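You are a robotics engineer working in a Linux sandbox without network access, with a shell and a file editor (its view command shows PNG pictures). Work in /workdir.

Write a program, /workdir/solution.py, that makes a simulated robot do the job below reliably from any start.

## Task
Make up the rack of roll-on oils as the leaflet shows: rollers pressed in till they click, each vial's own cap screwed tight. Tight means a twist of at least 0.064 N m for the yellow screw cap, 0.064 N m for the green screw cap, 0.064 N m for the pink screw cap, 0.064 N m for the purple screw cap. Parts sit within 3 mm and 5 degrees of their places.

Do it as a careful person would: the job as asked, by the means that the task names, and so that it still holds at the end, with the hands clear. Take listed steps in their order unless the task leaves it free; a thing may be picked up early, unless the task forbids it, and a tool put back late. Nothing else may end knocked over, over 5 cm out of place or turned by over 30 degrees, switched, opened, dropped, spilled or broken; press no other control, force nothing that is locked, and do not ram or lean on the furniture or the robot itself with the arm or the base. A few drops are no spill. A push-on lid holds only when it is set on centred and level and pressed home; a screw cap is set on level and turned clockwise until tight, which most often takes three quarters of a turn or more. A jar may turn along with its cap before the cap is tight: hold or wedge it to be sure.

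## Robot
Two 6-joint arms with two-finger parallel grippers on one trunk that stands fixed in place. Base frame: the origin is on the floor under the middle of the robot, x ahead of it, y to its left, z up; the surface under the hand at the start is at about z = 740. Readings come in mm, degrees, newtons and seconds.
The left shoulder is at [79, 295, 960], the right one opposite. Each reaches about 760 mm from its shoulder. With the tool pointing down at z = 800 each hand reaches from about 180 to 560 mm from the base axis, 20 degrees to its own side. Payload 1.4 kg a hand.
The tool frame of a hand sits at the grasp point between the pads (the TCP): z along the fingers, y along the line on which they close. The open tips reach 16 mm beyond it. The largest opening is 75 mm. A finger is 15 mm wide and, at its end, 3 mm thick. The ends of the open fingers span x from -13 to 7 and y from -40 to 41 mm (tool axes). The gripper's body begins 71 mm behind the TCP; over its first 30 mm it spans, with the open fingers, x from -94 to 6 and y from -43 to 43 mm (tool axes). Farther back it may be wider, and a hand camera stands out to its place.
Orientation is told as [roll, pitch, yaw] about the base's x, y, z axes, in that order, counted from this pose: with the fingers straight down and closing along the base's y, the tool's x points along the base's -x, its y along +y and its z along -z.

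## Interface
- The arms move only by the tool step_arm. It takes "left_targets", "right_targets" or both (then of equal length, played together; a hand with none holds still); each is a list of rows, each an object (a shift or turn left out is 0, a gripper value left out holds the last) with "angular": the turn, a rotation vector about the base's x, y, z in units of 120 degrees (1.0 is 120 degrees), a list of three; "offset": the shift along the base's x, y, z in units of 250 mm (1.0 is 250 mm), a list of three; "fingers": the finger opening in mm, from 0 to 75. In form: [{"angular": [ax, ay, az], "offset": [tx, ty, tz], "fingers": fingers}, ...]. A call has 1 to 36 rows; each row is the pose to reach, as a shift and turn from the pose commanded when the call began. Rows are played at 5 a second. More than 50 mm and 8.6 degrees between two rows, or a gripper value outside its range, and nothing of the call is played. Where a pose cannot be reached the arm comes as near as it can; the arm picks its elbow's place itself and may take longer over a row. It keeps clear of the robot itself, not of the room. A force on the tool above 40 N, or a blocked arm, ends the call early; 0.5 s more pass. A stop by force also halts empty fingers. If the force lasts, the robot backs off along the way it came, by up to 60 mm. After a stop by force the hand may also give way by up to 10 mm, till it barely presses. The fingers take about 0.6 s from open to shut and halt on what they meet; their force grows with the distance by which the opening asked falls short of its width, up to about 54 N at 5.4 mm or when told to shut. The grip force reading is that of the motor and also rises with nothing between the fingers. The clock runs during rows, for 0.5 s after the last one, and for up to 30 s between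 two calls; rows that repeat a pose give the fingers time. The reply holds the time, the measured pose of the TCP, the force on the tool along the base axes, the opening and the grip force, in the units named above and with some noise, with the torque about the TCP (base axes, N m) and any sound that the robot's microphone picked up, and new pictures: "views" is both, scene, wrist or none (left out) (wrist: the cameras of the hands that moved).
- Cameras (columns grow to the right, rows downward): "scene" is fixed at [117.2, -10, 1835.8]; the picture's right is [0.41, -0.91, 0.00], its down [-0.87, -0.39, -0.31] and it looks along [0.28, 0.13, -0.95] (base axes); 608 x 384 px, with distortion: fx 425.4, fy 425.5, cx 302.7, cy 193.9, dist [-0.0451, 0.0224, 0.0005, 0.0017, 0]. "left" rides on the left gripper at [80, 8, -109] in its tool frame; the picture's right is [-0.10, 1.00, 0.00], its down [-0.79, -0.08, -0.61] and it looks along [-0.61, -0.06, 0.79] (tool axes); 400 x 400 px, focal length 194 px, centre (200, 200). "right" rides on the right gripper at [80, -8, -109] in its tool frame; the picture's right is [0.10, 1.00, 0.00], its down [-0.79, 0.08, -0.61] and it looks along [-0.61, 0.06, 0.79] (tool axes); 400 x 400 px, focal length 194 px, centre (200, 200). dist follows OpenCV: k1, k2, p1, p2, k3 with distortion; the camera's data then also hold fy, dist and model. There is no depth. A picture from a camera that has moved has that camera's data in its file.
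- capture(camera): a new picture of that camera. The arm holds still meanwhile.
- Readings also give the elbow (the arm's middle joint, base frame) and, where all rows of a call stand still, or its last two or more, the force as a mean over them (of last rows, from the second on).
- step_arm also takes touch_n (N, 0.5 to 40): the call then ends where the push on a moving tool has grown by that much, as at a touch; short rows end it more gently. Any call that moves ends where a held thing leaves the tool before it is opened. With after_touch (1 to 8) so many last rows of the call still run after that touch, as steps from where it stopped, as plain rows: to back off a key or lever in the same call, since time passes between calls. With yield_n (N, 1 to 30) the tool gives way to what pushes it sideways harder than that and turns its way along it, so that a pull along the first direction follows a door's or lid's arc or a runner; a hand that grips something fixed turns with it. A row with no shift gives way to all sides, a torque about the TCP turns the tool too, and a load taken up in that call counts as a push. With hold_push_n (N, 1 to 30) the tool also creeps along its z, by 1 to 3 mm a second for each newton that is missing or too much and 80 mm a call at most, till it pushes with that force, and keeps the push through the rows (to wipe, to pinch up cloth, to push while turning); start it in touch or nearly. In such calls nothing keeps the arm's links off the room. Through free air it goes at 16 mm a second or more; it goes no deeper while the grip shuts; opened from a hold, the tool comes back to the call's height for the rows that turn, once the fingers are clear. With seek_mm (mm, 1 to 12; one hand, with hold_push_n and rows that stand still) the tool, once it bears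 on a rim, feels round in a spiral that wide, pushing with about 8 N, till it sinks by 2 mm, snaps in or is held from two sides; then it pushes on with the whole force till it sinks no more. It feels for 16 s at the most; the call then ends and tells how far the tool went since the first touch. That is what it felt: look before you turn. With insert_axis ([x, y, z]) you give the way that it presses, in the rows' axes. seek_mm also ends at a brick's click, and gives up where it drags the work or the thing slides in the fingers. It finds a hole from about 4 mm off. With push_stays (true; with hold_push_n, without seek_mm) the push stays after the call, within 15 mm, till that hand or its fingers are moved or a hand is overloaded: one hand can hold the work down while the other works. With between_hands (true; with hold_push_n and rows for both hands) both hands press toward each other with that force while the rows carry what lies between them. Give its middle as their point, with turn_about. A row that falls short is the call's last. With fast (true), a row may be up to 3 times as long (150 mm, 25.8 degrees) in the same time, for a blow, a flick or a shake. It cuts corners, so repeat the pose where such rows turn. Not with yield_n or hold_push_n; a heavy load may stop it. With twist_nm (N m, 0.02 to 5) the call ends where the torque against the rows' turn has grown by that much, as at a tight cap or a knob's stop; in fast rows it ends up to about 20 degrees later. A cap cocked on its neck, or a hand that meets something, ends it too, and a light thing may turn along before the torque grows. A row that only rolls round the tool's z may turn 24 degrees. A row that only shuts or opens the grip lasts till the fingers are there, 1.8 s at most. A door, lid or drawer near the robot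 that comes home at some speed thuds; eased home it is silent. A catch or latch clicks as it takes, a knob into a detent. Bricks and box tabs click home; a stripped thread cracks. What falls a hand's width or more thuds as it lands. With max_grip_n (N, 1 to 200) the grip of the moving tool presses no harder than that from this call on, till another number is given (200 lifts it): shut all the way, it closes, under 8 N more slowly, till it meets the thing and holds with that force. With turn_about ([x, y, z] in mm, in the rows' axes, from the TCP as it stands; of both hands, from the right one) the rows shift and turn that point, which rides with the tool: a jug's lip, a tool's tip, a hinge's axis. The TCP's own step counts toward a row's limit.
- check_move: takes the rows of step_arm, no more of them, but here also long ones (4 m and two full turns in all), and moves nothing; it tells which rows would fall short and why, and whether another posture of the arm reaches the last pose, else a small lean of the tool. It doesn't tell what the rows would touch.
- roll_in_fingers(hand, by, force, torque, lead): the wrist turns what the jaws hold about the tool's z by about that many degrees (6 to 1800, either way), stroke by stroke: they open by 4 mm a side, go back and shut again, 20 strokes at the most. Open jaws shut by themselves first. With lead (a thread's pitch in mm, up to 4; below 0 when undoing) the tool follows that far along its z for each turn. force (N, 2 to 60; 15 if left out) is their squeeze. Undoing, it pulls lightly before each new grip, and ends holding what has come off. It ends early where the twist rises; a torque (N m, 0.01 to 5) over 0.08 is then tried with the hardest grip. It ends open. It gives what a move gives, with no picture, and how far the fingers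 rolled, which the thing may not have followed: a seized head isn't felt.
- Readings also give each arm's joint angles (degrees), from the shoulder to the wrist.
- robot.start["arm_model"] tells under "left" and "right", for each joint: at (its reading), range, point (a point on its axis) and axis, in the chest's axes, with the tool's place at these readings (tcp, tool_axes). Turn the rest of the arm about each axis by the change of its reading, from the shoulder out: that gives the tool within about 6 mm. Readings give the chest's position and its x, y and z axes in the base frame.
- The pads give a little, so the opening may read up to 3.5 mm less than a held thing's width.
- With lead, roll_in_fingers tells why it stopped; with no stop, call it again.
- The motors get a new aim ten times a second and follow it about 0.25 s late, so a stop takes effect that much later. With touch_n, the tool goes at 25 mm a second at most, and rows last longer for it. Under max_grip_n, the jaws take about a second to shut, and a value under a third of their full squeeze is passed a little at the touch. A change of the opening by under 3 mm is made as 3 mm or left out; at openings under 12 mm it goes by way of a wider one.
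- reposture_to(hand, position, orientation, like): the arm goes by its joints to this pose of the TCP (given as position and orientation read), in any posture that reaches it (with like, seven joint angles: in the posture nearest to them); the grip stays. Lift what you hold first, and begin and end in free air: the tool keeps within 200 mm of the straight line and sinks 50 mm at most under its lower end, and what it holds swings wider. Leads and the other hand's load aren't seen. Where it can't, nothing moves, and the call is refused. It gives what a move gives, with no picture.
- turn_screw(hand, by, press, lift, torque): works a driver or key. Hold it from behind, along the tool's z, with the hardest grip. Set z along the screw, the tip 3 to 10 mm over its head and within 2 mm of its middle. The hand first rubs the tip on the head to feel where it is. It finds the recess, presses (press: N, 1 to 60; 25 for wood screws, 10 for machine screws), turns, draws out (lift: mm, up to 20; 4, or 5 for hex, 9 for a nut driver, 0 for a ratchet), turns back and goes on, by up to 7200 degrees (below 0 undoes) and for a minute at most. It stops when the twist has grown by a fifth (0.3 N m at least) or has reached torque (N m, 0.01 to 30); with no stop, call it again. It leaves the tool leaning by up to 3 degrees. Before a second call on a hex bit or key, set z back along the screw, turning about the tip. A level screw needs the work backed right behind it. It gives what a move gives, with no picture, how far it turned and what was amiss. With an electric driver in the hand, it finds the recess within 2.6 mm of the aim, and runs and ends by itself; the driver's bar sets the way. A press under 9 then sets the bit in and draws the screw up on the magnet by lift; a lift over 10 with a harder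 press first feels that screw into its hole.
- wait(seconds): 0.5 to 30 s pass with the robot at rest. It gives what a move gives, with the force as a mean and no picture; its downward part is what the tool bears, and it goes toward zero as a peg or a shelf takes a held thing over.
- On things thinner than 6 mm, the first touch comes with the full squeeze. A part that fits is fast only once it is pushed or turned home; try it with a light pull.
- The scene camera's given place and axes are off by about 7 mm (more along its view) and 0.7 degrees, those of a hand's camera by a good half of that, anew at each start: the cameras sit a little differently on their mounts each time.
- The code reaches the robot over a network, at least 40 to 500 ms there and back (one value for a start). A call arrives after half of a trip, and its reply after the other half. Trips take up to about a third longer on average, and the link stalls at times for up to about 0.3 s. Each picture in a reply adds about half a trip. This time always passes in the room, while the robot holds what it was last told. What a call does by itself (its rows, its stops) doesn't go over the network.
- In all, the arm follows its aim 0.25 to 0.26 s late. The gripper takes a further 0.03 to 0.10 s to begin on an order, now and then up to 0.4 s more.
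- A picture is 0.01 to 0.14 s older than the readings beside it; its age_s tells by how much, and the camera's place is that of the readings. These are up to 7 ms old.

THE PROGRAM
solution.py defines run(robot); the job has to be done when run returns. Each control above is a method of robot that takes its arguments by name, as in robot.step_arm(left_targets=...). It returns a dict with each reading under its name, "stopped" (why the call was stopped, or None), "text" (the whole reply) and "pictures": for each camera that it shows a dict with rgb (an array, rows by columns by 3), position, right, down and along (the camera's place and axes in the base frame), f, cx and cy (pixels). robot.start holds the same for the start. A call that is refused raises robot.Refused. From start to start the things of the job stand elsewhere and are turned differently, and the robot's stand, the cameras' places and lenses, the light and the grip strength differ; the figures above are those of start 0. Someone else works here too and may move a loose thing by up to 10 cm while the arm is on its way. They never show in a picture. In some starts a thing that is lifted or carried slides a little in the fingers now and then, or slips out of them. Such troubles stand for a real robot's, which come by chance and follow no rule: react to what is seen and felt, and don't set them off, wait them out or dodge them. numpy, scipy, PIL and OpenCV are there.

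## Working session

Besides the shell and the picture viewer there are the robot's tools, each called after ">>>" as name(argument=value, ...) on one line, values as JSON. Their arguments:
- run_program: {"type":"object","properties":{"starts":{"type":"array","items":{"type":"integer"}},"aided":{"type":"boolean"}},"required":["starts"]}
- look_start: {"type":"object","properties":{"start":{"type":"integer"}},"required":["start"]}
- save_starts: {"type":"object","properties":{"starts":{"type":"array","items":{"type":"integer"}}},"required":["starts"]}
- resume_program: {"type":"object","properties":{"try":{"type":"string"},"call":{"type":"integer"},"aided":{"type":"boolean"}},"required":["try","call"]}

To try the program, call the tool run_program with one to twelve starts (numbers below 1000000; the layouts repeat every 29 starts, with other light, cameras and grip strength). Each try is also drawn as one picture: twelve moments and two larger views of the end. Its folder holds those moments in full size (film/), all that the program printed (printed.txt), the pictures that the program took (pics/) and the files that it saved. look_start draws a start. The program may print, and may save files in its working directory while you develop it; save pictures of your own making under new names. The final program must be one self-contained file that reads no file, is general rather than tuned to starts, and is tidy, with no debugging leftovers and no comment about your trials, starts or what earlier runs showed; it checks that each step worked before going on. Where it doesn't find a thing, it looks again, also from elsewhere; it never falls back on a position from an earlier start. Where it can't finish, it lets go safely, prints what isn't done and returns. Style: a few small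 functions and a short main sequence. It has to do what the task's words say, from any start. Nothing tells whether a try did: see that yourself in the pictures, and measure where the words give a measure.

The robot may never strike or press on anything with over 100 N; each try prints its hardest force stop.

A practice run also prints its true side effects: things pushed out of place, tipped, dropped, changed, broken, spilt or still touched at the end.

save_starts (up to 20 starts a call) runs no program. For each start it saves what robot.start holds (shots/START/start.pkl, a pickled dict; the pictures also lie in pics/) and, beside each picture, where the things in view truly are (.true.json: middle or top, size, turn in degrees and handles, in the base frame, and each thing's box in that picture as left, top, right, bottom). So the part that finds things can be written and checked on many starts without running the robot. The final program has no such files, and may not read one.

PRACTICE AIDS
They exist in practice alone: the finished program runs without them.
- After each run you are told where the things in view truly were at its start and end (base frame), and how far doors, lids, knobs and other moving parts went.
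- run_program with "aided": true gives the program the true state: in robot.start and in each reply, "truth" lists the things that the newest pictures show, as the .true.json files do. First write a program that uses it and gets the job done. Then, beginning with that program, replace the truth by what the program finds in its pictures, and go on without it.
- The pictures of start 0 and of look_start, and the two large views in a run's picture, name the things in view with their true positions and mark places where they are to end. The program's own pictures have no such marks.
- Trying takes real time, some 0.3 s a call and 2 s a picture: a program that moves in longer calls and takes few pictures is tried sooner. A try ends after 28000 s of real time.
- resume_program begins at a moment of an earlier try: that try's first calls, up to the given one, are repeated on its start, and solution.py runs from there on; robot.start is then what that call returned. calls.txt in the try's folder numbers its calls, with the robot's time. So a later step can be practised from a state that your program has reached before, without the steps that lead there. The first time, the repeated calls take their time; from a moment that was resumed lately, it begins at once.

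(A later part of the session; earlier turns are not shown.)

>>> run_program(starts=[58,61,62,64,65,66,69,74,75,78,82,85], aided=true)

```text
start 58: the program ran to its end; ended at 99 s after 46 calls; force stops 0; side effects: none; picture: runs/012_start58/film.png
truly, at the start (base frame, mm): bamboo base middle [445.0, 180.0, 763.0], turned -90.0 degrees; hole plate middle [545.0, 190.0, 756.0], turned -90.0 degrees; yellow oil vial middle [449.0, 343.0, 786.0], turned 5.0 degrees; green oil vial middle [436.0, 510.0, 786.0], turned 180.0 degrees; pink oil vial middle [560.0, 422.0, 786.0], turned -50.0 degrees; purple oil vial middle [345.0, 548.0, 754.0], turned -92.0 degrees; roller insert middle [614.0, 27.0, 760.0], turned 141.0 degrees; yellow screw cap middle [652.0, -51.0, 753.0], turned -89.0 degrees; roller insert middle [621.0, 168.0, 760.0], turned -127.0 degrees; green screw cap middle [349.0, 7.0, 753.0], turned 92.0 degrees; roller insert middle [614.0, -113.0, 760.0], turned -22.0 degrees; pink screw cap middle [506.0, -123.0, 763.0], turned 4.0 degrees; roller insert middle [656.0, -164.0, 748.0], turned 71.0 degrees; purple screw cap middle [319.0, -41.0, 754.0], turned 16.0 degrees; oil board middle [505.0, 180.0, 744.0], turned -90.0 degrees
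truly, at the end (base frame, mm): bamboo base middle [445.0, 180.0, 763.0], turned -90.0 degrees; hole plate middle [545.0, 190.0, 756.0], turned -90.0 degrees; yellow oil vial middle [449.0, 343.0, 786.0], turned 5.0 degrees; green oil vial middle [436.0, 510.0, 786.0], turned 180.0 degrees; pink oil vial middle [560.0, 422.0, 786.0], turned -50.0 degrees; purple oil vial middle [345.0, 548.0, 754.0], turned -92.0 degrees; roller insert middle [614.0, 27.0, 760.0], turned 141.0 degrees; yellow screw cap middle [652.0, -51.0, 753.0], turned -89.0 degrees; roller insert middle [621.0, 168.0, 760.0], turned -127.0 degrees; green screw cap middle [349.0, 7.0, 753.0], turned 92.0 degrees; roller insert middle [614.0, -113.0, 760.0], turned -22.0 degrees; pink screw cap middle [506.0, -123.0, 763.0], turned 4.0 degrees; roller insert middle [656.0, -164.0, 748.0], turned 71.0 degrees; purple screw cap middle [319.0, -41.0, 754.0], turned 16.0 degrees; oil board middle [505.0, 180.0, 744.0], turned -90.0 degrees; roller block middle [560.0, -48.0, 755.0], turned -90.0 degrees
[0.81 1.25 1.47]
calls 46 cpu 7

start 61: the program ran to its end; ended at 101 s after 46 calls; force stops 0; side effects: none; picture: runs/012_start61/film.png
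truly, at the start (base frame, mm): bamboo base middle [441.0, 169.0, 763.0], turned 100.0 degrees; hole plate middle [545.0, 190.0, 756.0], turned -90.0 degrees; yellow oil vial middle [342.0, 391.0, 754.0], turned -89.0 degrees; green oil vial middle [456.0, 518.0, 786.0], turned 36.0 degrees; pink oil vial middle [604.0, 452.0, 786.0], turned -60.0 degrees; purple oil vial middle [339.0, 287.0, 754.0], turned 95.0 degrees; roller insert middle [668.0, -8.0, 748.0], turned 37.0 degrees; yellow screw cap middle [652.0, -159.0, 753.0], turned 76.0 degrees; roller insert middle [602.0, 203.0, 760.0], turned 161.0 degrees; green screw cap middle [490.0, 5.0, 763.0], turned -90.0 degrees; roller insert middle [488.0, -128.0, 760.0], turned -176.0 degrees; pink screw cap middle [413.0, 0.0, 763.0], turned -135.0 degrees; roller insert middle [634.0, -97.0, 751.0], turned 94.0 degrees; purple screw cap middle [380.0, -205.0, 754.0], turned 33.0 degrees; oil board middle [505.0, 180.0, 744.0], turned -90.0 degrees; roller block middle [560.0, -48.0, 755.0], turned -90.0 degrees
truly, at the end (base frame, mm): bamboo base middle [441.0, 169.0, 763.0], turned 100.0 degrees; hole plate middle [545.0, 190.0, 756.0], turned -90.0 degrees; yellow oil vial middle [342.0, 391.0, 754.0], turned -89.0 degrees; green oil vial middle [456.0, 518.0, 786.0], turned 36.0 degrees; pink oil vial middle [604.0, 452.0, 786.0], turned -60.0 degrees; purple oil vial middle [339.0, 287.0, 754.0], turned 95.0 degrees; roller insert middle [668.0, -8.0, 748.0], turned 37.0 degrees; yellow screw cap middle [652.0, -159.0, 753.0], turned 76.0 degrees; green screw cap middle [490.0, 5.0, 763.0], turned -90.0 degrees; roller insert middle [488.0, -128.0, 760.0], turned -176.0 degrees; pink screw cap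 middle [413.0, 0.0, 763.0], turned -135.0 degrees; roller insert middle [634.0, -97.0, 751.0], turned 94.0 degrees; purple screw cap middle [380.0, -205.0, 754.0], turned 33.0 degrees; oil board middle [505.0, 180.0, 744.0], turned -90.0 degrees; roller block middle [560.0, -48.0, 755.0], turned -90.0 degrees; oil leaflet middle [795.0, 153.0, 873.0], turned -86.0 degrees
[1.12 0.9  0.71]
calls 46 cpu 7

start 62: the program ran to its end; ended at 98 s after 46 calls; force stops 0; side effects: none; picture: runs/012_start62/film.png
truly, at the start (base frame, mm): bamboo base middle [452.0, 197.0, 763.0], turned 103.0 degrees; hole plate middle [584.0, 273.0, 756.0], turned -86.0 degrees; yellow oil vial middle [339.0, 457.0, 754.0], turned 90.0 degrees; green oil vial middle [436.0, 378.0, 786.0], turned 12.0 degrees; pink oil vial middle [532.0, 548.0, 777.0], turned -10.0 degrees; purple oil vial middle [419.0, 515.0, 786.0], turned 175.0 degrees; roller insert middle [514.0, 10.0, 758.0], turned -137.0 degrees; yellow screw cap middle [521.0, -192.0, 753.0], turned -166.0 degrees; roller insert middle [606.0, -18.0, 760.0], turned 81.0 degrees; green screw cap middle [465.0, -111.0, 763.0], turned 10.0 degrees; roller insert middle [651.0, -47.0, 748.0], turned -113.0 degrees; pink screw cap middle [505.0, -64.0, 763.0], turned -47.0 degrees; roller insert middle [461.0, -43.0, 760.0], turned -81.0 degrees; purple screw cap middle [333.0, -23.0, 754.0], turned -145.0 degrees; oil board middle [505.0, 180.0, 744.0], turned -90.0 degrees; roller block middle [560.0, -48.0, 755.0], turned -90.0 degrees
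truly, at the end (base frame, mm): bamboo base middle [452.0, 197.0, 763.0], turned 103.0 degrees; hole plate middle [584.0, 273.0, 756.0], turned -86.0 degrees; yellow oil vial middle [339.0, 457.0, 754.0], turned 90.0 degrees; green oil vial middle [436.0, 378.0, 786.0], turned 12.0 degrees; pink oil vial middle [532.0, 548.0, 777.0], turned -10.0 degrees; purple oil vial middle [419.0, 515.0, 786.0], turned 175.0 degrees; roller insert middle [514.0, 10.0, 758.0], turned -137.0 degrees; yellow screw cap middle [521.0, -192.0, 753.0], turned -166.0 degrees; roller insert middle [606.0, -18.0, 760.0], turned 81.0 degrees; green screw cap middle [465.0, -111.0, 763.0], turned 10.0 degrees; roller insert middle [651.0, -47.0, 748.0], turned -113.0 degrees; pink screw cap middle [505.0, -64.0, 763.0], turned -47.0 degrees; roller insert middle [461.0, -43.0, 760.0], turned -81.0 degrees; purple screw cap middle [333.0, -23.0, 754.0], turned -145.0 degrees; oil board middle [505.0, 180.0, 744.0], turned -90.0 degrees; roller block middle [560.0, -48.0, 755.0], turned -90.0 degrees
[1.43 0.59 1.22]
calls 46 cpu 7

start 64: the program ran to its end; ended at 101 s after 46 calls; force stops 0; side effects: none; picture: runs/012_start64/film.png
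truly, at the start (base frame, mm): bamboo base middle [395.0, 86.0, 763.0], turned 104.0 degrees; hole plate middle [545.0, -10.0, 756.0], turned -90.0 degrees; yellow oil vial middle [510.0, 157.0, 786.0], turned -78.0 degrees; green oil vial middle [476.0, 245.0, 786.0], turned 12.0 degrees; pink oil vial middle [562.0, 219.0, 786.0], turned 92.0 degrees; purple oil vial middle [427.0, 362.0, 754.0], turned 2.0 degrees; roller insert middle [599.0, -128.0, 760.0], turned 159.0 degrees; yellow screw cap middle [502.0, -329.0, 763.0], turned 45.0 degrees; roller insert middle [602.0, 81.0, 760.0], turned -103.0 degrees; green screw cap middle [552.0, -389.0, 753.0], turned 0.0 degrees; roller insert middle [475.0, -262.0, 760.0], turned 89.0 degrees; pink screw cap middle [651.0, -292.0, 753.0], turned -92.0 degrees; roller insert middle [400.0, -201.0, 760.0], turned 156.0 degrees; purple screw cap middle [288.0, -303.0, 754.0], turned 95.0 degrees; oil board middle [505.0, -20.0, 744.0], turned -90.0 degrees; roller block middle [560.0, -248.0, 755.0], turned -90.0 degrees
truly, at the end (base frame, mm): bamboo base middle [395.0, 86.0, 763.0], turned 104.0 degrees; hole plate middle [545.0, -10.0, 756.0], turned -90.0 degrees; yellow oil vial middle [510.0, 157.0, 786.0], turned -78.0 degrees; green oil vial middle [476.0, 245.0, 786.0], turned 12.0 degrees; pink oil vial middle [562.0, 219.0, 786.0], turned 92.0 degrees; purple oil vial middle [427.0, 362.0, 754.0], turned 2.0 degrees; roller insert middle [599.0, -128.0, 760.0], turned 159.0 degrees; yellow screw cap middle [502.0, -329.0, 763.0], turned 45.0 degrees; roller insert middle [602.0, 81.0, 760.0], turned -103.0 degrees; green screw cap middle [552.0, -389.0, 753.0], turned 0.0 degrees; roller insert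 middle [475.0, -262.0, 760.0], turned 89.0 degrees; pink screw cap middle [651.0, -292.0, 753.0], turned -92.0 degrees; purple screw cap middle [288.0, -303.0, 754.0], turned 95.0 degrees; oil board middle [505.0, -20.0, 744.0], turned -90.0 degrees; oil leaflet middle [774.0, -120.0, 873.0], turned -89.0 degrees; roller block middle [560.0, -248.0, 755.0], turned -90.0 degrees
[1.   0.54 0.49]
calls 46 cpu 8

start 65: the program ran to its end; ended at 96 s after 46 calls; force stops 0; side effects: none; picture: runs/012_start65/film.png
truly, at the start (base frame, mm): bamboo base middle [499.0, 82.0, 763.0], turned -91.0 degrees; hole plate middle [599.0, 90.0, 756.0], turned -91.0 degrees; yellow oil vial middle [452.0, 378.0, 786.0], turned 143.0 degrees; green oil vial middle [451.0, 311.0, 786.0], turned 105.0 degrees; pink oil vial middle [678.0, 384.0, 786.0], turned -91.0 degrees; purple oil vial middle [446.0, 255.0, 786.0], turned -144.0 degrees; roller insert middle [664.0, 11.0, 760.0], turned 155.0 degrees; yellow screw cap middle [530.0, -148.0, 763.0], turned -26.0 degrees; roller insert middle [692.0, 125.0, 748.0], turned -48.0 degrees; green screw cap middle [668.0, -207.0, 763.0], turned 111.0 degrees; roller insert middle [545.0, -92.0, 760.0], turned -108.0 degrees; pink screw cap middle [539.0, -239.0, 763.0], turned -57.0 degrees; roller insert middle [487.0, -69.0, 760.0], turned -127.0 degrees; purple screw cap middle [452.0, -208.0, 763.0], turned 58.0 degrees; oil board middle [559.0, 81.0, 744.0], turned -91.0 degrees
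truly, at the end (base frame, mm): bamboo base middle [499.0, 82.0, 763.0], turned -91.0 degrees; hole plate middle [599.0, 90.0, 756.0], turned -91.0 degrees; yellow oil vial middle [452.0, 378.0, 786.0], turned 143.0 degrees; green oil vial middle [451.0, 311.0, 786.0], turned 105.0 degrees; pink oil vial middle [678.0, 384.0, 786.0], turned -91.0 degrees; purple oil vial middle [446.0, 255.0, 786.0], turned -144.0 degrees; roller insert middle [664.0, 11.0, 760.0], turned 155.0 degrees; yellow screw cap middle [530.0, -148.0, 763.0], turned -26.0 degrees; roller insert middle [692.0, 125.0, 748.0], turned -48.0 degrees; green screw cap middle [668.0, -207.0, 763.0], turned 111.0 degrees; oil board middle [559.0, 81.0, 744.0], turned -91.0 degrees; roller block middle [610.0, -148.0, 755.0], turned -91.0 degrees; oil leaflet middle [816.0, 5.0, 873.0], turned -92.0 degrees
[0.76 0.94 1.26]
calls 46 cpu 8

start 66: the program ran to its end; ended at 102 s after 46 calls; force stops 0; side effects: none; picture: runs/012_start66/film.png
truly, at the start (base frame, mm): bamboo base middle [458.0, 70.0, 763.0], turned -92.0 degrees; hole plate middle [558.0, 77.0, 756.0], turned -92.0 degrees; yellow oil vial middle [352.0, 270.0, 754.0], turned 88.0 degrees; green oil vial middle [478.0, 398.0, 786.0], turned -16.0 degrees; pink oil vial middle [623.0, 337.0, 786.0], turned -150.0 degrees; purple oil vial middle [450.0, 322.0, 786.0], turned 147.0 degrees; roller insert middle [529.0, -88.0, 757.0], turned 88.0 degrees; yellow screw cap middle [496.0, -253.0, 763.0], turned -98.0 degrees; roller insert middle [610.0, 42.0, 760.0], turned -89.0 degrees; green screw cap middle [500.0, -139.0, 763.0], turned 26.0 degrees; roller insert middle [397.0, -89.0, 760.0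], turned 81.0 degrees; pink screw cap middle [498.0, -82.0, 763.0], turned -120.0 degrees; roller insert middle [470.0, -203.0, 760.0], turned 53.0 degrees; purple screw cap middle [319.0, -165.0, 754.0], turned 178.0 degrees; oil board middle [518.0, 68.0, 744.0], turned -92.0 degrees; roller block middle [565.0, -161.0, 755.0], turned -92.0 degrees
truly, at the end (base frame, mm): bamboo base middle [458.0, 70.0, 763.0], turned -92.0 degrees; hole plate middle [558.0, 77.0, 756.0], turned -92.0 degrees; yellow oil vial middle [352.0, 270.0, 754.0], turned 88.0 degrees; green oil vial middle [478.0, 398.0, 786.0], turned -16.0 degrees; pink oil vial middle [623.0, 337.0, 786.0], turned -150.0 degrees; purple oil vial middle [450.0, 322.0, 786.0], turned 147.0 degrees; roller insert middle [529.0, -88.0, 757.0], turned 88.0 degrees; yellow screw cap middle [496.0, -253.0, 763.0], turned -98.0 degrees; roller insert middle [610.0, 42.0, 760.0], turned -89.0 degrees; green screw cap middle [500.0, -139.0, 763.0], turned 26.0 degrees; roller insert middle [397.0, -89.0, 760.0], turned 81.0 degrees; pink screw cap middle [498.0, -82.0, 763.0], turned -120.0 degrees; roller insert middle [470.0, -203.0, 760.0], turned 53.0 degrees; purple screw cap middle [319.0, -165.0, 754.0], turned 178.0 degrees; oil board middle [518.0, 68.0, 744.0], turned -92.0 degrees; roller block middle [565.0, -161.0, 755.0], turned -92.0 degrees
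[1.14 0.36 0.56]
calls 46 cpu 7

start 69: the program ran to its end; ended at 103 s after 46 calls; force stops 0; side effects: none; picture: runs/012_start69/film.png
truly, at the start (base frame, mm): bamboo base middle [445.0, 130.0, 763.0], turned -90.0 degrees; hole plate middle [545.0, 140.0, 756.0], turned -90.0 degrees; yellow oil vial middle [334.0, 246.0, 754.0], turned -93.0 degrees; green oil vial middle [446.0, 462.0, 786.0], turned -114.0 degrees; pink oil vial middle [677.0, 344.0, 754.0], turned -87.0 degrees; purple oil vial middle [387.0, 297.0, 786.0], turned 71.0 degrees; roller insert middle [609.0, 55.0, 760.0], turned 31.0 degrees; yellow screw cap middle [479.0, -88.0, 763.0], turned -7.0 degrees; roller insert middle [534.0, -88.0, 760.0], turned 119.0 degrees; green screw cap middle [490.0, -45.0, 763.0], turned -90.0 degrees; roller insert middle [555.0, -201.0, 760.0], turned 88.0 degrees; pink screw cap middle [613.0, -119.0, 763.0], turned -19.0 degrees; roller insert middle [507.0, -224.0, 748.0], turned 24.0 degrees; purple screw cap middle [408.0, -86.0, 763.0], turned 176.0 degrees; oil board middle [505.0, 130.0, 744.0], turned -90.0 degrees; roller block middle [560.0, -98.0, 755.0], turned -90.0 degrees
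truly, at the end (base frame, mm): bamboo base middle [445.0, 130.0, 763.0], turned -90.0 degrees; hole plate middle [545.0, 140.0, 756.0], turned -90.0 degrees; yellow oil vial middle [334.0, 246.0, 754.0], turned -93.0 degrees; green oil vial middle [446.0, 462.0, 786.0], turned -114.0 degrees; pink oil vial middle [677.0, 344.0, 754.0], turned -87.0 degrees; purple oil vial middle [387.0, 297.0, 786.0], turned 71.0 degrees; roller insert middle [609.0, 55.0, 760.0], turned 31.0 degrees; yellow screw cap middle [479.0, -88.0, 763.0], turned -7.0 degrees; roller insert middle [534.0, -88.0, 760.0], turned 119.0 degrees; green screw cap middle [490.0, -45.0, 763.0], turned -90.0 degrees; roller insert middle [555.0, -201.0, 760.0], turned 88.0 degrees; pink screw cap middle [613.0, -119.0, 763.0], turned -19.0 degrees; roller insert middle [507.0, -224.0, 748.0], turned 24.0 degrees; purple screw cap middle [408.0, -86.0, 763.0], turned 176.0 degrees; oil board middle [505.0, 130.0, 744.0], turned -90.0 degrees; roller block middle [560.0, -98.0, 755.0], turned -90.0 degrees
[0.57 0.48 0.8 ]
calls 46 cpu 8

start 74: the program ran to its end; ended at 106 s after 46 calls; force stops 0; side effects: none; picture: runs/012_start74/film.png
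truly, at the start (base frame, mm): bamboo base middle [445.0, 30.0, 763.0], turned -90.0 degrees; hole plate middle [609.0, 123.0, 756.0], turned 99.0 degrees; yellow oil vial middle [452.0, 343.0, 786.0], turned -22.0 degrees; green oil vial middle [524.0, 200.0, 786.0], turned 98.0 degrees; pink oil vial middle [549.0, 322.0, 786.0], turned 13.0 degrees; purple oil vial middle [526.0, 108.0, 786.0], turned -115.0 degrees; roller insert middle [601.0, -164.0, 757.0], turned -93.0 degrees; yellow screw cap middle [622.0, -212.0, 763.0], turned -80.0 degrees; roller insert middle [595.0, -23.0, 760.0], turned 28.0 degrees; green screw cap middle [354.0, -127.0, 753.0], turned -95.0 degrees; roller insert middle [514.0, -162.0, 760.0], turned -133.0 degrees; pink screw cap middle [390.0, -90.0, 763.0], turned -88.0 degrees; roller insert middle [517.0, -263.0, 760.0], turned -105.0 degrees; purple screw cap middle [458.0, -293.0, 763.0], turned 172.0 degrees; roller block middle [560.0, -198.0, 755.0], turned -90.0 degrees; oil board middle [505.0, 30.0, 744.0], turned -90.0 degrees
truly, at the end (base frame, mm): bamboo base middle [445.0, 30.0, 763.0], turned -90.0 degrees; hole plate middle [609.0, 123.0, 756.0], turned 99.0 degrees; yellow oil vial middle [452.0, 343.0, 786.0], turned -22.0 degrees; green oil vial middle [524.0, 200.0, 786.0], turned 98.0 degrees; pink oil vial middle [549.0, 322.0, 786.0], turned 13.0 degrees; roller insert middle [601.0, -164.0, 757.0], turned -93.0 degrees; yellow screw cap middle [622.0, -212.0, 763.0], turned -80.0 degrees; roller insert middle [595.0, -23.0, 760.0], turned 28.0 degrees; green screw cap middle [354.0, -127.0, 753.0], turned -95.0 degrees; roller insert middle [514.0, -162.0, 760.0], turned -133.0 degrees; pink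 screw cap middle [390.0, -90.0, 763.0], turned -88.0 degrees; roller insert middle [517.0, -263.0, 760.0], turned -105.0 degrees; purple screw cap middle [458.0, -293.0, 763.0], turned 172.0 degrees; oil board middle [505.0, 30.0, 744.0], turned -90.0 degrees; oil leaflet middle [789.0, 100.0, 873.0], turned -90.0 degrees; roller block middle [560.0, -198.0, 755.0], turned -90.0 degrees
[0.67 0.97 1.25]
calls 46 cpu 8

start 75: the program ran to its end; ended at 100 s after 46 calls; force stops 0; side effects: none; picture: runs/012_start75/film.png
truly, at the start (base frame, mm): bamboo base middle [479.0, 62.0, 763.0], turned -82.0 degrees; hole plate middle [595.0, 90.0, 756.0], turned -90.0 degrees; yellow oil vial middle [437.0, 234.0, 786.0], turned 29.0 degrees; green oil vial middle [387.0, 333.0, 754.0], turned -86.0 degrees; pink oil vial middle [576.0, 379.0, 786.0], turned -42.0 degrees; purple oil vial middle [526.0, 459.0, 754.0], turned 173.0 degrees; roller insert middle [697.0, 121.0, 749.0], turned 97.0 degrees; yellow screw cap middle [553.0, -241.0, 763.0], turned -97.0 degrees; roller insert middle [582.0, -52.0, 760.0], turned 156.0 degrees; green screw cap middle [524.0, -129.0, 763.0], turned 75.0 degrees; roller insert middle [516.0, -194.0, 760.0], turned -123.0 degrees; pink screw cap middle [475.0, -100.0, 763.0], turned -90.0 degrees; roller insert middle [580.0, -115.0, 760.0], turned 140.0 degrees; purple screw cap middle [320.0, -171.0, 754.0], turned 94.0 degrees; oil board middle [555.0, 80.0, 744.0], turned -90.0 degrees
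truly, at the end (base frame, mm): bamboo base middle [479.0, 62.0, 763.0], turned -82.0 degrees; hole plate middle [595.0, 90.0, 756.0], turned -90.0 degrees; yellow oil vial middle [437.0, 234.0, 786.0], turned 29.0 degrees; green oil vial middle [387.0, 333.0, 754.0], turned -86.0 degrees; pink oil vial middle [576.0, 379.0, 786.0], turned -42.0 degrees; purple oil vial middle [526.0, 459.0, 754.0], turned 173.0 degrees; roller insert middle [697.0, 121.0, 749.0], turned 97.0 degrees; yellow screw cap middle [553.0, -241.0, 763.0], turned -97.0 degrees; roller insert middle [582.0, -52.0, 760.0], turned 156.0 degrees; green screw cap middle [524.0, -129.0, 763.0], turned 75.0 degrees; roller insert middle [516.0, -194.0, 760.0], turned -123.0 degrees; pink screw cap middle [475.0, -100.0, 763.0], turned -90.0 degrees; roller insert middle [580.0, -115.0, 760.0], turned 140.0 degrees; purple screw cap middle [320.0, -171.0, 754.0], turned 94.0 degrees; oil board middle [555.0, 80.0, 744.0], turned -90.0 degrees; roller block middle [610.0, -148.0, 755.0], turned -90.0 degrees
[1.36 1.36 1.35]
calls 46 cpu 8

start 78: the program ran to its end; ended at 116 s after 46 calls; force stops 0; side effects: none; picture: runs/012_start78/film.png
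truly, at the start (base frame, mm): bamboo base middle [444.0, 87.0, 763.0], turned -91.0 degrees; hole plate middle [584.0, 156.0, 756.0], turned 93.0 degrees; yellow oil vial middle [438.0, 366.0, 786.0], turned 22.0 degrees; green oil vial middle [340.0, 261.0, 754.0], turned -93.0 degrees; pink oil vial middle [560.0, 410.0, 786.0], turned 63.0 degrees; purple oil vial middle [341.0, 403.0, 754.0], turned 95.0 degrees; roller insert middle [632.0, -17.0, 752.0], turned -100.0 degrees; yellow screw cap middle [645.0, -262.0, 753.0], turned 60.0 degrees; roller insert middle [556.0, -74.0, 765.0], turned 53.0 degrees; green screw cap middle [510.0, -224.0, 763.0], turned -85.0 degrees; roller insert middle [339.0, -58.0, 748.0], turned 58.0 degrees; pink screw cap middle [357.0, -32.0, 753.0], turned 98.0 degrees; roller insert middle [594.0, -219.0, 757.0], turned 86.0 degrees; purple screw cap middle [430.0, -300.0, 754.0], turned -53.0 degrees
truly, at the end (base frame, mm): bamboo base middle [444.0, 87.0, 763.0], turned -91.0 degrees; hole plate middle [584.0, 156.0, 756.0], turned 93.0 degrees; yellow oil vial middle [438.0, 366.0, 786.0], turned 22.0 degrees; green oil vial middle [340.0, 261.0, 754.0], turned -93.0 degrees; pink oil vial middle [560.0, 410.0, 786.0], turned 63.0 degrees; purple oil vial middle [341.0, 403.0, 754.0], turned 95.0 degrees; roller insert middle [632.0, -17.0, 752.0], turned -100.0 degrees; yellow screw cap middle [645.0, -262.0, 753.0], turned 60.0 degrees; roller insert middle [556.0, -74.0, 765.0], turned 53.0 degrees; green screw cap middle [510.0, -224.0, 763.0], turned -85.0 degrees; roller insert middle [339.0, -58.0, 748.0], turned 58.0 degrees; pink screw cap middle [357.0, -32.0, 753.0], turned 98.0 degrees; roller insert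 middle [594.0, -219.0, 757.0], turned 86.0 degrees; purple screw cap middle [430.0, -300.0, 754.0], turned -53.0 degrees; oil board middle [504.0, 86.0, 744.0], turned -91.0 degrees; roller block middle [557.0, -142.0, 755.0], turned -91.0 degrees
[0.8  1.05 1.14]
calls 46 cpu 7

start 82: the program ran to its end; ended at 94 s after 46 calls; force stops 0; side effects: none; picture: runs/012_start82/film.png
truly, at the start (base frame, mm): bamboo base middle [495.0, 30.0, 763.0], turned -90.0 degrees; hole plate middle [631.0, 18.0, 756.0], turned -104.0 degrees; yellow oil vial middle [502.0, 343.0, 786.0], turned -55.0 degrees; green oil vial middle [522.0, 194.0, 786.0], turned 123.0 degrees; pink oil vial middle [716.0, 268.0, 772.0], turned -50.0 degrees; purple oil vial middle [438.0, 265.0, 786.0], turned -62.0 degrees; roller insert middle [647.0, -144.0, 760.0], turned 100.0 degrees; yellow screw cap middle [560.0, -189.0, 763.0], turned 120.0 degrees; roller insert middle [645.0, -186.0, 760.0], turned 60.0 degrees; green screw cap middle [661.0, -241.0, 763.0], turned -144.0 degrees; roller insert middle [525.0, -273.0, 760.0], turned 103.0 degrees; pink screw cap middle [564.0, -253.0, 763.0], turned 108.0 degrees; roller insert middle [556.0, -343.0, 748.0], turned -108.0 degrees; purple screw cap middle [395.0, -226.0, 754.0], turned -2.0 degrees
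truly, at the end (base frame, mm): bamboo base middle [495.0, 30.0, 763.0], turned -90.0 degrees; hole plate middle [631.0, 18.0, 756.0], turned -104.0 degrees; yellow oil vial middle [502.0, 343.0, 786.0], turned -55.0 degrees; green oil vial middle [522.0, 194.0, 786.0], turned 123.0 degrees; pink oil vial middle [716.0, 268.0, 772.0], turned -50.0 degrees; purple oil vial middle [438.0, 265.0, 786.0], turned -62.0 degrees; roller insert middle [647.0, -144.0, 760.0], turned 100.0 degrees; yellow screw cap middle [560.0, -189.0, 763.0], turned 120.0 degrees; roller insert middle [645.0, -186.0, 760.0], turned 60.0 degrees; green screw cap middle [661.0, -241.0, 763.0], turned -144.0 degrees; roller insert middle [525.0, -273.0, 760.0], turned 103.0 degrees; pink screw cap middle [564.0, -253.0, 763.0], turned 108.0 degrees; roller insert middle [556.0, -343.0, 748.0], turned -108.0 degrees; purple screw cap middle [395.0, -226.0, 754.0], turned -2.0 degrees; oil board middle [555.0, 30.0, 744.0], turned -90.0 degrees; oil leaflet middle [828.0, 128.0, 873.0], turned -89.0 degrees
[1.  0.7 1.4]
calls 46 cpu 8

start 85: the program ran to its end; ended at 115 s after 46 calls; force stops 0; side effects: none; picture: runs/012_start85/film.png
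truly, at the start (base frame, mm): bamboo base middle [495.0, 30.0, 763.0], turned -90.0 degrees; hole plate middle [595.0, 40.0, 756.0], turned -90.0 degrees; yellow oil vial middle [515.0, 280.0, 786.0], turned 75.0 degrees; green oil vial middle [465.0, 265.0, 786.0], turned 125.0 degrees; pink oil vial middle [597.0, 351.0, 786.0], turned -167.0 degrees; purple oil vial middle [460.0, 188.0, 786.0], turned 46.0 degrees; roller insert middle [698.0, -39.0, 751.0], turned 179.0 degrees; yellow screw cap middle [538.0, -167.0, 763.0], turned 99.0 degrees; roller insert middle [655.0, 51.0, 760.0], turned -175.0 degrees; green screw cap middle [475.0, -132.0, 763.0], turned 64.0 degrees; roller insert middle [424.0, -120.0, 748.0], turned -179.0 degrees; pink screw cap middle [661.0, -308.0, 763.0], turned -89.0 degrees; roller insert middle [507.0, -350.0, 748.0], turned -70.0 degrees; purple screw cap middle [444.0, -263.0, 763.0], turned 60.0 degrees; oil board middle [555.0, 30.0, 744.0], turned -90.0 degrees
truly, at the end (base frame, mm): bamboo base middle [495.0, 30.0, 763.0], turned -90.0 degrees; hole plate middle [595.0, 40.0, 756.0], turned -90.0 degrees; yellow oil vial middle [515.0, 280.0, 786.0], turned 75.0 degrees; green oil vial middle [465.0, 265.0, 786.0], turned 125.0 degrees; pink oil vial middle [597.0, 351.0, 786.0], turned -167.0 degrees; purple oil vial middle [460.0, 188.0, 786.0], turned 46.0 degrees; roller insert middle [698.0, -39.0, 751.0], turned 179.0 degrees; roller insert middle [655.0, 51.0, 760.0], turned -175.0 degrees; roller insert middle [507.0, -350.0, 748.0], turned -70.0 degrees; purple screw cap middle [444.0, -263.0, 763.0], turned 60.0 degrees; oil board middle [555.0, 30.0, 744.0], turned -90.0 degrees; roller block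 middle [610.0, -198.0, 755.0], turned -90.0 degrees; oil leaflet middle [839.0, 40.0, 873.0], turned -93.0 degrees
[0.85 0.76 1.65]
calls 46 cpu 8
```

```bash
cd /workdir; ls; ls dev dev/src; wc -l dev/src/*.py
```

```text
dev
pics
runs
shots
solution.py
start0
view
dev:
__pycache__
build.py
core.py
devhooks.py
errm.py
errm2.py
exp1.py
exp2.py
exp3.py
exp4.py
fitpose.py
kin0.py
lg.py
lib.py
mech.py
mont.py
off.py
ov.py
poses.pkl
sets.pkl
src
summ.py
t1.py
t10.py
t11.py
t12.py
t13.py
t14.py
t15.py
t16.py
t17.py
t18.py
t19.py
t2.py
t3.py
t4.py
t5.py
t6.py
t7.py
t8.py
t9.py

dev/src:
10_basics.py
20_arm_model.py
30_picture.py
40_calibration.py
50_arm.py
60_room.py
70_job.py
   80 dev/src/10_basics.py
   79 dev/src/20_arm_model.py
  111 dev/src/30_picture.py
  304 dev/src/40_calibration.py
   92 dev/src/50_arm.py
  137 dev/src/60_room.py
   73 dev/src/70_job.py
  876 total
```

```bash
cd /workdir/dev; cat src/10_basics.py src/20_arm_model.py src/30_picture.py
```

```text
"""Makes up the rack of roll-on oils. Units: mm, degrees, newtons. Poses are 4 x 4 matrices in the base frame."""
from dataclasses import dataclass, field, replace
from functools import cached_property

import cv2
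import numpy as np

LEFT, RIGHT = 1, -1
HAND = {LEFT: 'left', RIGHT: 'right'}
COLOURS = ('yellow', 'green', 'pink', 'purple')
TABLE_Z, BOARD_Z = 740.0, 749.0
UP = np.array([0.0, 0.0, 1.0])

# Half length, half width, foot and top of the boxes. Their frames lie at z = 0, with x along the box.
BOXES = {'board': (340, 120, TABLE_Z, BOARD_Z), 'base': (119, 28, BOARD_Z, 777),
         'plate': (113, 23, BOARD_Z, 763), 'block': (88, 16, BOARD_Z, 762)}
SLOT_X = dict(zip(COLOURS, (-84.0, -28.0, 28.0, 84.0)))
FLOOR_Z, LEDGE_Z, DOT_RADIUS, HOLE_RADIUS = 755.0, 770.0, 11.0, 15.3


class Trouble(Exception):
    """A step did not work out."""


# ---------------------------------------------------------------- geometry

def unit(v):
    v = np.asarray(v, float)
    return v / (np.linalg.norm(v, axis=-1, keepdims=True) + 1e-12)


def turn(x=0.0, y=0.0, z=0.0):
    """The pose that turns by a rotation vector."""
    pose = np.eye(4)
    pose[:3, :3] = cv2.Rodrigues(np.radians([x, y, z], dtype=float))[0]
    return pose


def shift(x=0.0, y=0.0, z=0.0):
    pose = np.eye(4)
    pose[:3, 3] = x, y, z
    return pose


def inverse(pose):
    return np.linalg.inv(pose)


def carry(pose, points):
    return np.asarray(points, float) @ pose[:3, :3].T + pose[:3, 3]


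def turn_between(start, end):
    """The rotation vector that takes one pose's axes to the other's."""
    return np.degrees(cv2.Rodrigues(end[:3, :3] @ start[:3, :3].T)[0].ravel())


def blend(start, end, share):
    pose = turn(*share * turn_between(start, end)) @ start
    pose[:3, 3] = start[:3, 3] + share * (end[:3, 3] - start[:3, 3])
    return pose


def ring(count):
    angle = np.linspace(0, 2 * np.pi, count, endpoint=False)
    return np.c_[np.cos(angle), np.sin(angle), np.zeros(count)]


def ramp(value, zero, one):
    return np.clip((value - zero) / (one - zero), 0, 1)


FINGERS_DOWN = turn(y=180)


def tool_pose(position, heading, lean=0.0):
    """The tool at a position, its fingers leaning from straight down toward the heading."""
    return shift(*position) @ turn(z=heading) @ turn(y=-lean) @ FINGERS_DOWN


# ---------------------------------------------------------------- arm and gripper

JOINT_LOW = np.array([-148.0, -88, 18, -88, 2, -118])
JOINT_HIGH = np.array([173.0, 118, 175, 88, 178, 118])
LINKS = ((20, 0, 0), (0, 0, 264), (245, 0, 60), (0, 0, -74), (0, 0, 0), (-44, 0, -166.3))
WRIST_TO_TCP = np.array([44.0, 0, 166.3])

# A finger's thickness and the x of its back edge, by the distance from its tip. Its front face is flat.
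TIP_Z, FINGER_FRONT = 14.5, 7.0
FINGER_DEPTH = (0, 4, 10, 16, 22, 30, 40, 55, 68, 82)
FINGER_THICK = (2, 2.7, 3.75, 4.8, 5.8, 7.6, 11, 17, 21, 24)
FINGER_BACK = (-8, -11.6, -17, -21, -24.7, -29.6, -36, -50, -70, -94)

FOCAL, CENTRE, PIXELS = 194.1, 199.5, 400


def shoulder(side):
    return np.array([60.0, 300.0 * side, 960.0])


def forward(side, q):
    """The tool's pose at joint angles q, with each joint's point and axis."""
    axes = ((0, 0, -side), (0, 1, 0), (0, 1, 0), (0, 1, 0), (side, 0, 0), (0, 0, side))
    pose, joints = shift(*shoulder(side)), []
    for axis, angle, link in zip(np.array(axes, float), q - np.array([0, 0, 90, 90, 90, 0]), LINKS):
        joints.append((pose[:3, 3], pose[:3, :3] @ axis))
        pose = pose @ turn(*axis * angle) @ shift(*link)
    return pose @ FINGERS_DOWN, np.array(joints)


def backward(side, poses):
    """The joint angles of one or many poses; not a number where the arm is too short."""
    axes = poses[..., :3, :3]
    wrist = poses[..., :3, 3] - axes @ WRIST_TO_TCP - shoulder(side)
    swing = np.arctan2(wrist[..., 1], wrist[..., 0])
    cos, sin = np.cos(swing)[..., None], np.sin(swing)[..., None]
    flipped = axes * [-1, 1, -1]
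    outward = cos * flipped[..., 0, :] + sin * flipped[..., 1, :]
    across = cos * flipped[..., 1, :] - sin * flipped[..., 0, :]
    pitch = np.arctan2(outward[..., 2], flipped[..., 2, 2])
    x = np.hypot(wrist[..., 0], wrist[..., 1]) - 20 + 74 * np.sin(pitch)
    z = wrist[..., 2] + 74 * np.cos(pitch)
    upper, fore = 264.0, np.hypot(245, 60)
    with np.errstate(invalid='ignore'):
        bend = np.arccos((x * x + z * z - upper ** 2 - fore ** 2) / (2 * upper * fore))
    lift = np.arctan2(x, z) - np.arctan2(fore * np.sin(bend), upper + fore * np.cos(bend))
    elbow = bend + np.arctan2(60, 245)
    return np.degrees(np.stack([-side * swing, lift, elbow, pitch - lift - elbow + np.pi,
                                np.pi / 2 - side * np.arcsin(np.clip(across[..., 2], -1, 1)),
                                side * np.arctan2(across[..., 0], across[..., 1])], -1))


def weight_levers(side, q):
    """The lever of the hand's weight about each joint, in units of 100 mm."""
    tool, joints = forward(side, q)
    return (np.cross(carry(tool, (-44, 0, -106)) - joints[:, 0], -UP) * joints[:, 1]).sum(1) / 100


def camera_mount(side):
    """The hand camera in the tool's frame, by design: x to the picture's right, y down it, z along the view."""
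    along = unit([-0.609, -0.0597 * side, 0.791])
    right = unit(np.cross([-0.787, -0.077 * side, -0.612], along))
    mount = shift(80, 8 * side, -109.5)
    mount[:3, :3] = np.c_[right, np.cross(along, right), along]
    return mount


def finger_corners(opening, depths=FINGER_DEPTH):
    """The corners of both fingers' cross sections: finger, section, corner, xyz."""
    thick, back = np.interp(depths, FINGER_DEPTH, FINGER_THICK), np.interp(depths, FINGER_DEPTH, FINGER_BACK)
    one = np.array([[(x, opening / 2 + y, TIP_Z - d) for x, y in ((FINGER_FRONT, 0), (FINGER_FRONT, t), (b, t), (b, 0))]
                    for d, t, b in zip(depths, thick, back)])
    return np.array([one, one * [1, -1, 1]])


def box_corners(xs, ys, zs):
    return np.array([(x, y, z) for x in xs for y in ys for z in zs], float)


# ---------------------------------------------------------------- pictures

BOARD_CHROMA = np.array([-0.25, -0.13], np.float32)


def project(camera, points):
    """The pixels of points; those behind the camera land far outside the picture."""
    seen = (points - camera[:3, 3]) @ camera[:3, :3]
    return seen[..., :2] / np.maximum(seen[..., 2:], 1.0) * FOCAL + CENTRE


def on_level(camera, pixels, z):
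    """Where the rays of pixels meet the height z."""
    pixels = np.asarray(pixels, float)
    rays = np.concatenate([(pixels - CENTRE) / FOCAL, np.ones_like(pixels[..., :1])], -1) @ camera[:3, :3].T
    return camera[:3, 3] + rays * (z - camera[2, 3]) / np.minimum(rays[..., 2:], -1e-3)


def sample(image, pixels, outside=0.0):
    """An image's values at pixels, between the grid points too."""
    flat = pixels.reshape(-1, 2).astype(np.float32)
    rows = np.resize(flat, (len(flat) // 1024 + 1, 1024, 2))
    values = cv2.remap(image, rows, None, cv2.INTER_LINEAR, borderValue=(outside,) * 4)
    return values.reshape(-1, *image.shape[2:])[:len(flat)].reshape(*pixels.shape[:-1], *image.shape[2:])


def paint(mask, pixels):
    """Fills the convex hull of pixels."""
    hull = cv2.convexHull(np.round(np.clip(pixels.reshape(-1, 2), -2000, 2000) * 8).astype(np.int32))
    cv2.fillConvexPoly(mask, hull, 1, shift=3)


def grow(mask, by):
    return cv2.dilate(mask.astype(np.uint8), cv2.getStructuringElement(cv2.MORPH_ELLIPSE, (2 * by + 1,) * 2))


class Picture:
    """A hand camera's picture with its colour layers, each from 0 to 1."""

    def __init__(self, side, rgb, q, opening, cast):
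        self.side, self.q, self.opening = side, q, opening
        self.rgb = rgb.astype(np.float32)
        self.levers = weight_levers(side, q)
        self.camera = self.tool = self.free = None
        logs = np.log(cv2.GaussianBlur(self.rgb, (0, 0), 0.7) + 6)
        self.light = logs.mean(2)
        chroma = logs[..., ::2] - logs[..., 1:2]
        self.cast = colour_cast(chroma[:260:2, ::2][self.light[:260:2, ::2] > 3.5], cast)
        self.red, self.blue = cv2.split(chroma - self.cast)

    @cached_property
    def layers(self):
        red, blue = self.red, self.blue
        warmth = red + 0.45 * blue
        layers = {
            'board': ramp(red, -0.02, -0.14) * ramp(red, -0.6, -0.45) * ramp(blue, -0.5, -0.35) * ramp(blue, 0.17, 0.07),
            'wood': ramp(red, 0.04, 0.14) * ramp(blue, -0.14, -0.24) * ramp(warmth, 0.16, 0.1) * ramp(warmth, -0.25, -0.1),
            'plate': ramp(warmth, 0.09, 0.15) * ramp(warmth, 0.36, 0.28) * ramp(blue, -0.08, -0.16),
            'white': ramp(np.hypot(red, blue + 0.05), 0.19, 0.1) * ramp(self.light, 3.9, 4.3),
            'yellow': ramp(blue, -0.7, -1.05) * ramp(warmth, -0.08, -0.22) * ramp(red, -0.1, 0.05),
            'green': ramp(red, -0.36, -0.56) * ramp(blue, -0.25, -0.42),
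            'pink': ramp(red, 0.2, 0.38) * ramp(blue, -0.15, 0.0) * ramp(red - blue, 0.0, 0.15),
            'purple': ramp(blue, 0.12, 0.38) * ramp(blue - red, -0.02, 0.12),
            'dark': ramp(self.light, 4.5, 3.9) * ramp(np.hypot(red, blue + 0.05), 0.3, 0.2)}
        return {name: layer.astype(np.float32) for name, layer in layers.items()}

    def place(self, tool, camera, margin=2):
        """Takes note of where the picture was taken and of which pixels the gripper leaves free."""
        self.tool, self.camera = tool, camera
        hidden = np.zeros((PIXELS, PIXELS), np.uint8)
        for finger in project(camera, carry(tool, finger_corners(self.opening))):
            for section in range(len(finger) - 1):
                paint(hidden, finger[section:section + 2])
        paint(hidden, project(camera, carry(tool, box_corners((-94, 9), (-52, 52), (-64, -135)))))
        self.free = 1 - grow(hidden, margin).astype(np.float32)


def colour_cast(chroma, last):
    """How far the board's colour is off in a picture; the last value where too little of the board shows."""
    mode = BOARD_CHROMA + last
    for radius in (0.16, 0.11, 0.08, 0.06):
        near = chroma[np.linalg.norm(chroma - mode, axis=1) < radius]
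        if len(near) < 1500:
            return last
        mode = near.mean(0)
    return mode - BOARD_CHROMA


def exact_edges(picture, pixels, normals):
    """Where, near pixels, the colour is half way from one side's to the other's; and how much the sides differ."""
    steps = np.arange(-2.75, 2.8, 0.25)
    colours = sample(picture.rgb, pixels[:, None] + steps[:, None] * normals[:, None])
    first, last = colours[:, :3].mean(1, keepdims=True), colours[:, -3:].mean(1, keepdims=True)
    contrast = ((last - first) ** 2).sum(2)
    share = np.clip(((colours - first) * (last - first)).sum(2) / (contrast + 1), -0.2, 1.2)
    offset = np.clip(2.875 - 0.25 * share.sum(1), -1.5, 1.5)
    return pixels + offset[:, None] * normals, np.sqrt(contrast[:, 0])


def find_edges(picture, layer, pixels, normals, span):
    """Looks along normals for where a layer rises. Gives the edges' pixels and which of them are sound."""
    steps = np.arange(-span - 3, span + 3.1, 0.5)
    sums = np.cumsum(sample(layer, pixels[:, None] + steps[:, None] * normals[:, None]), 1)
    rise = (sums[:, 12:] - sums[:, 6:-6] - sums[:, 6:-6] + sums[:, :-12]) / 6
    offsets = steps[6:-6] + 0.25
    best = np.argmax(rise - 0.25 * np.abs(offsets) / span, 1)
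    edges, contrast = exact_edges(picture, pixels + offsets[best, None] * normals, normals)
    inside = ((edges > 3) & (edges < PIXELS - 4)).all(1)
    return edges, (rise[np.arange(len(best)), best] > 0.45) & (contrast > 15) & inside
```

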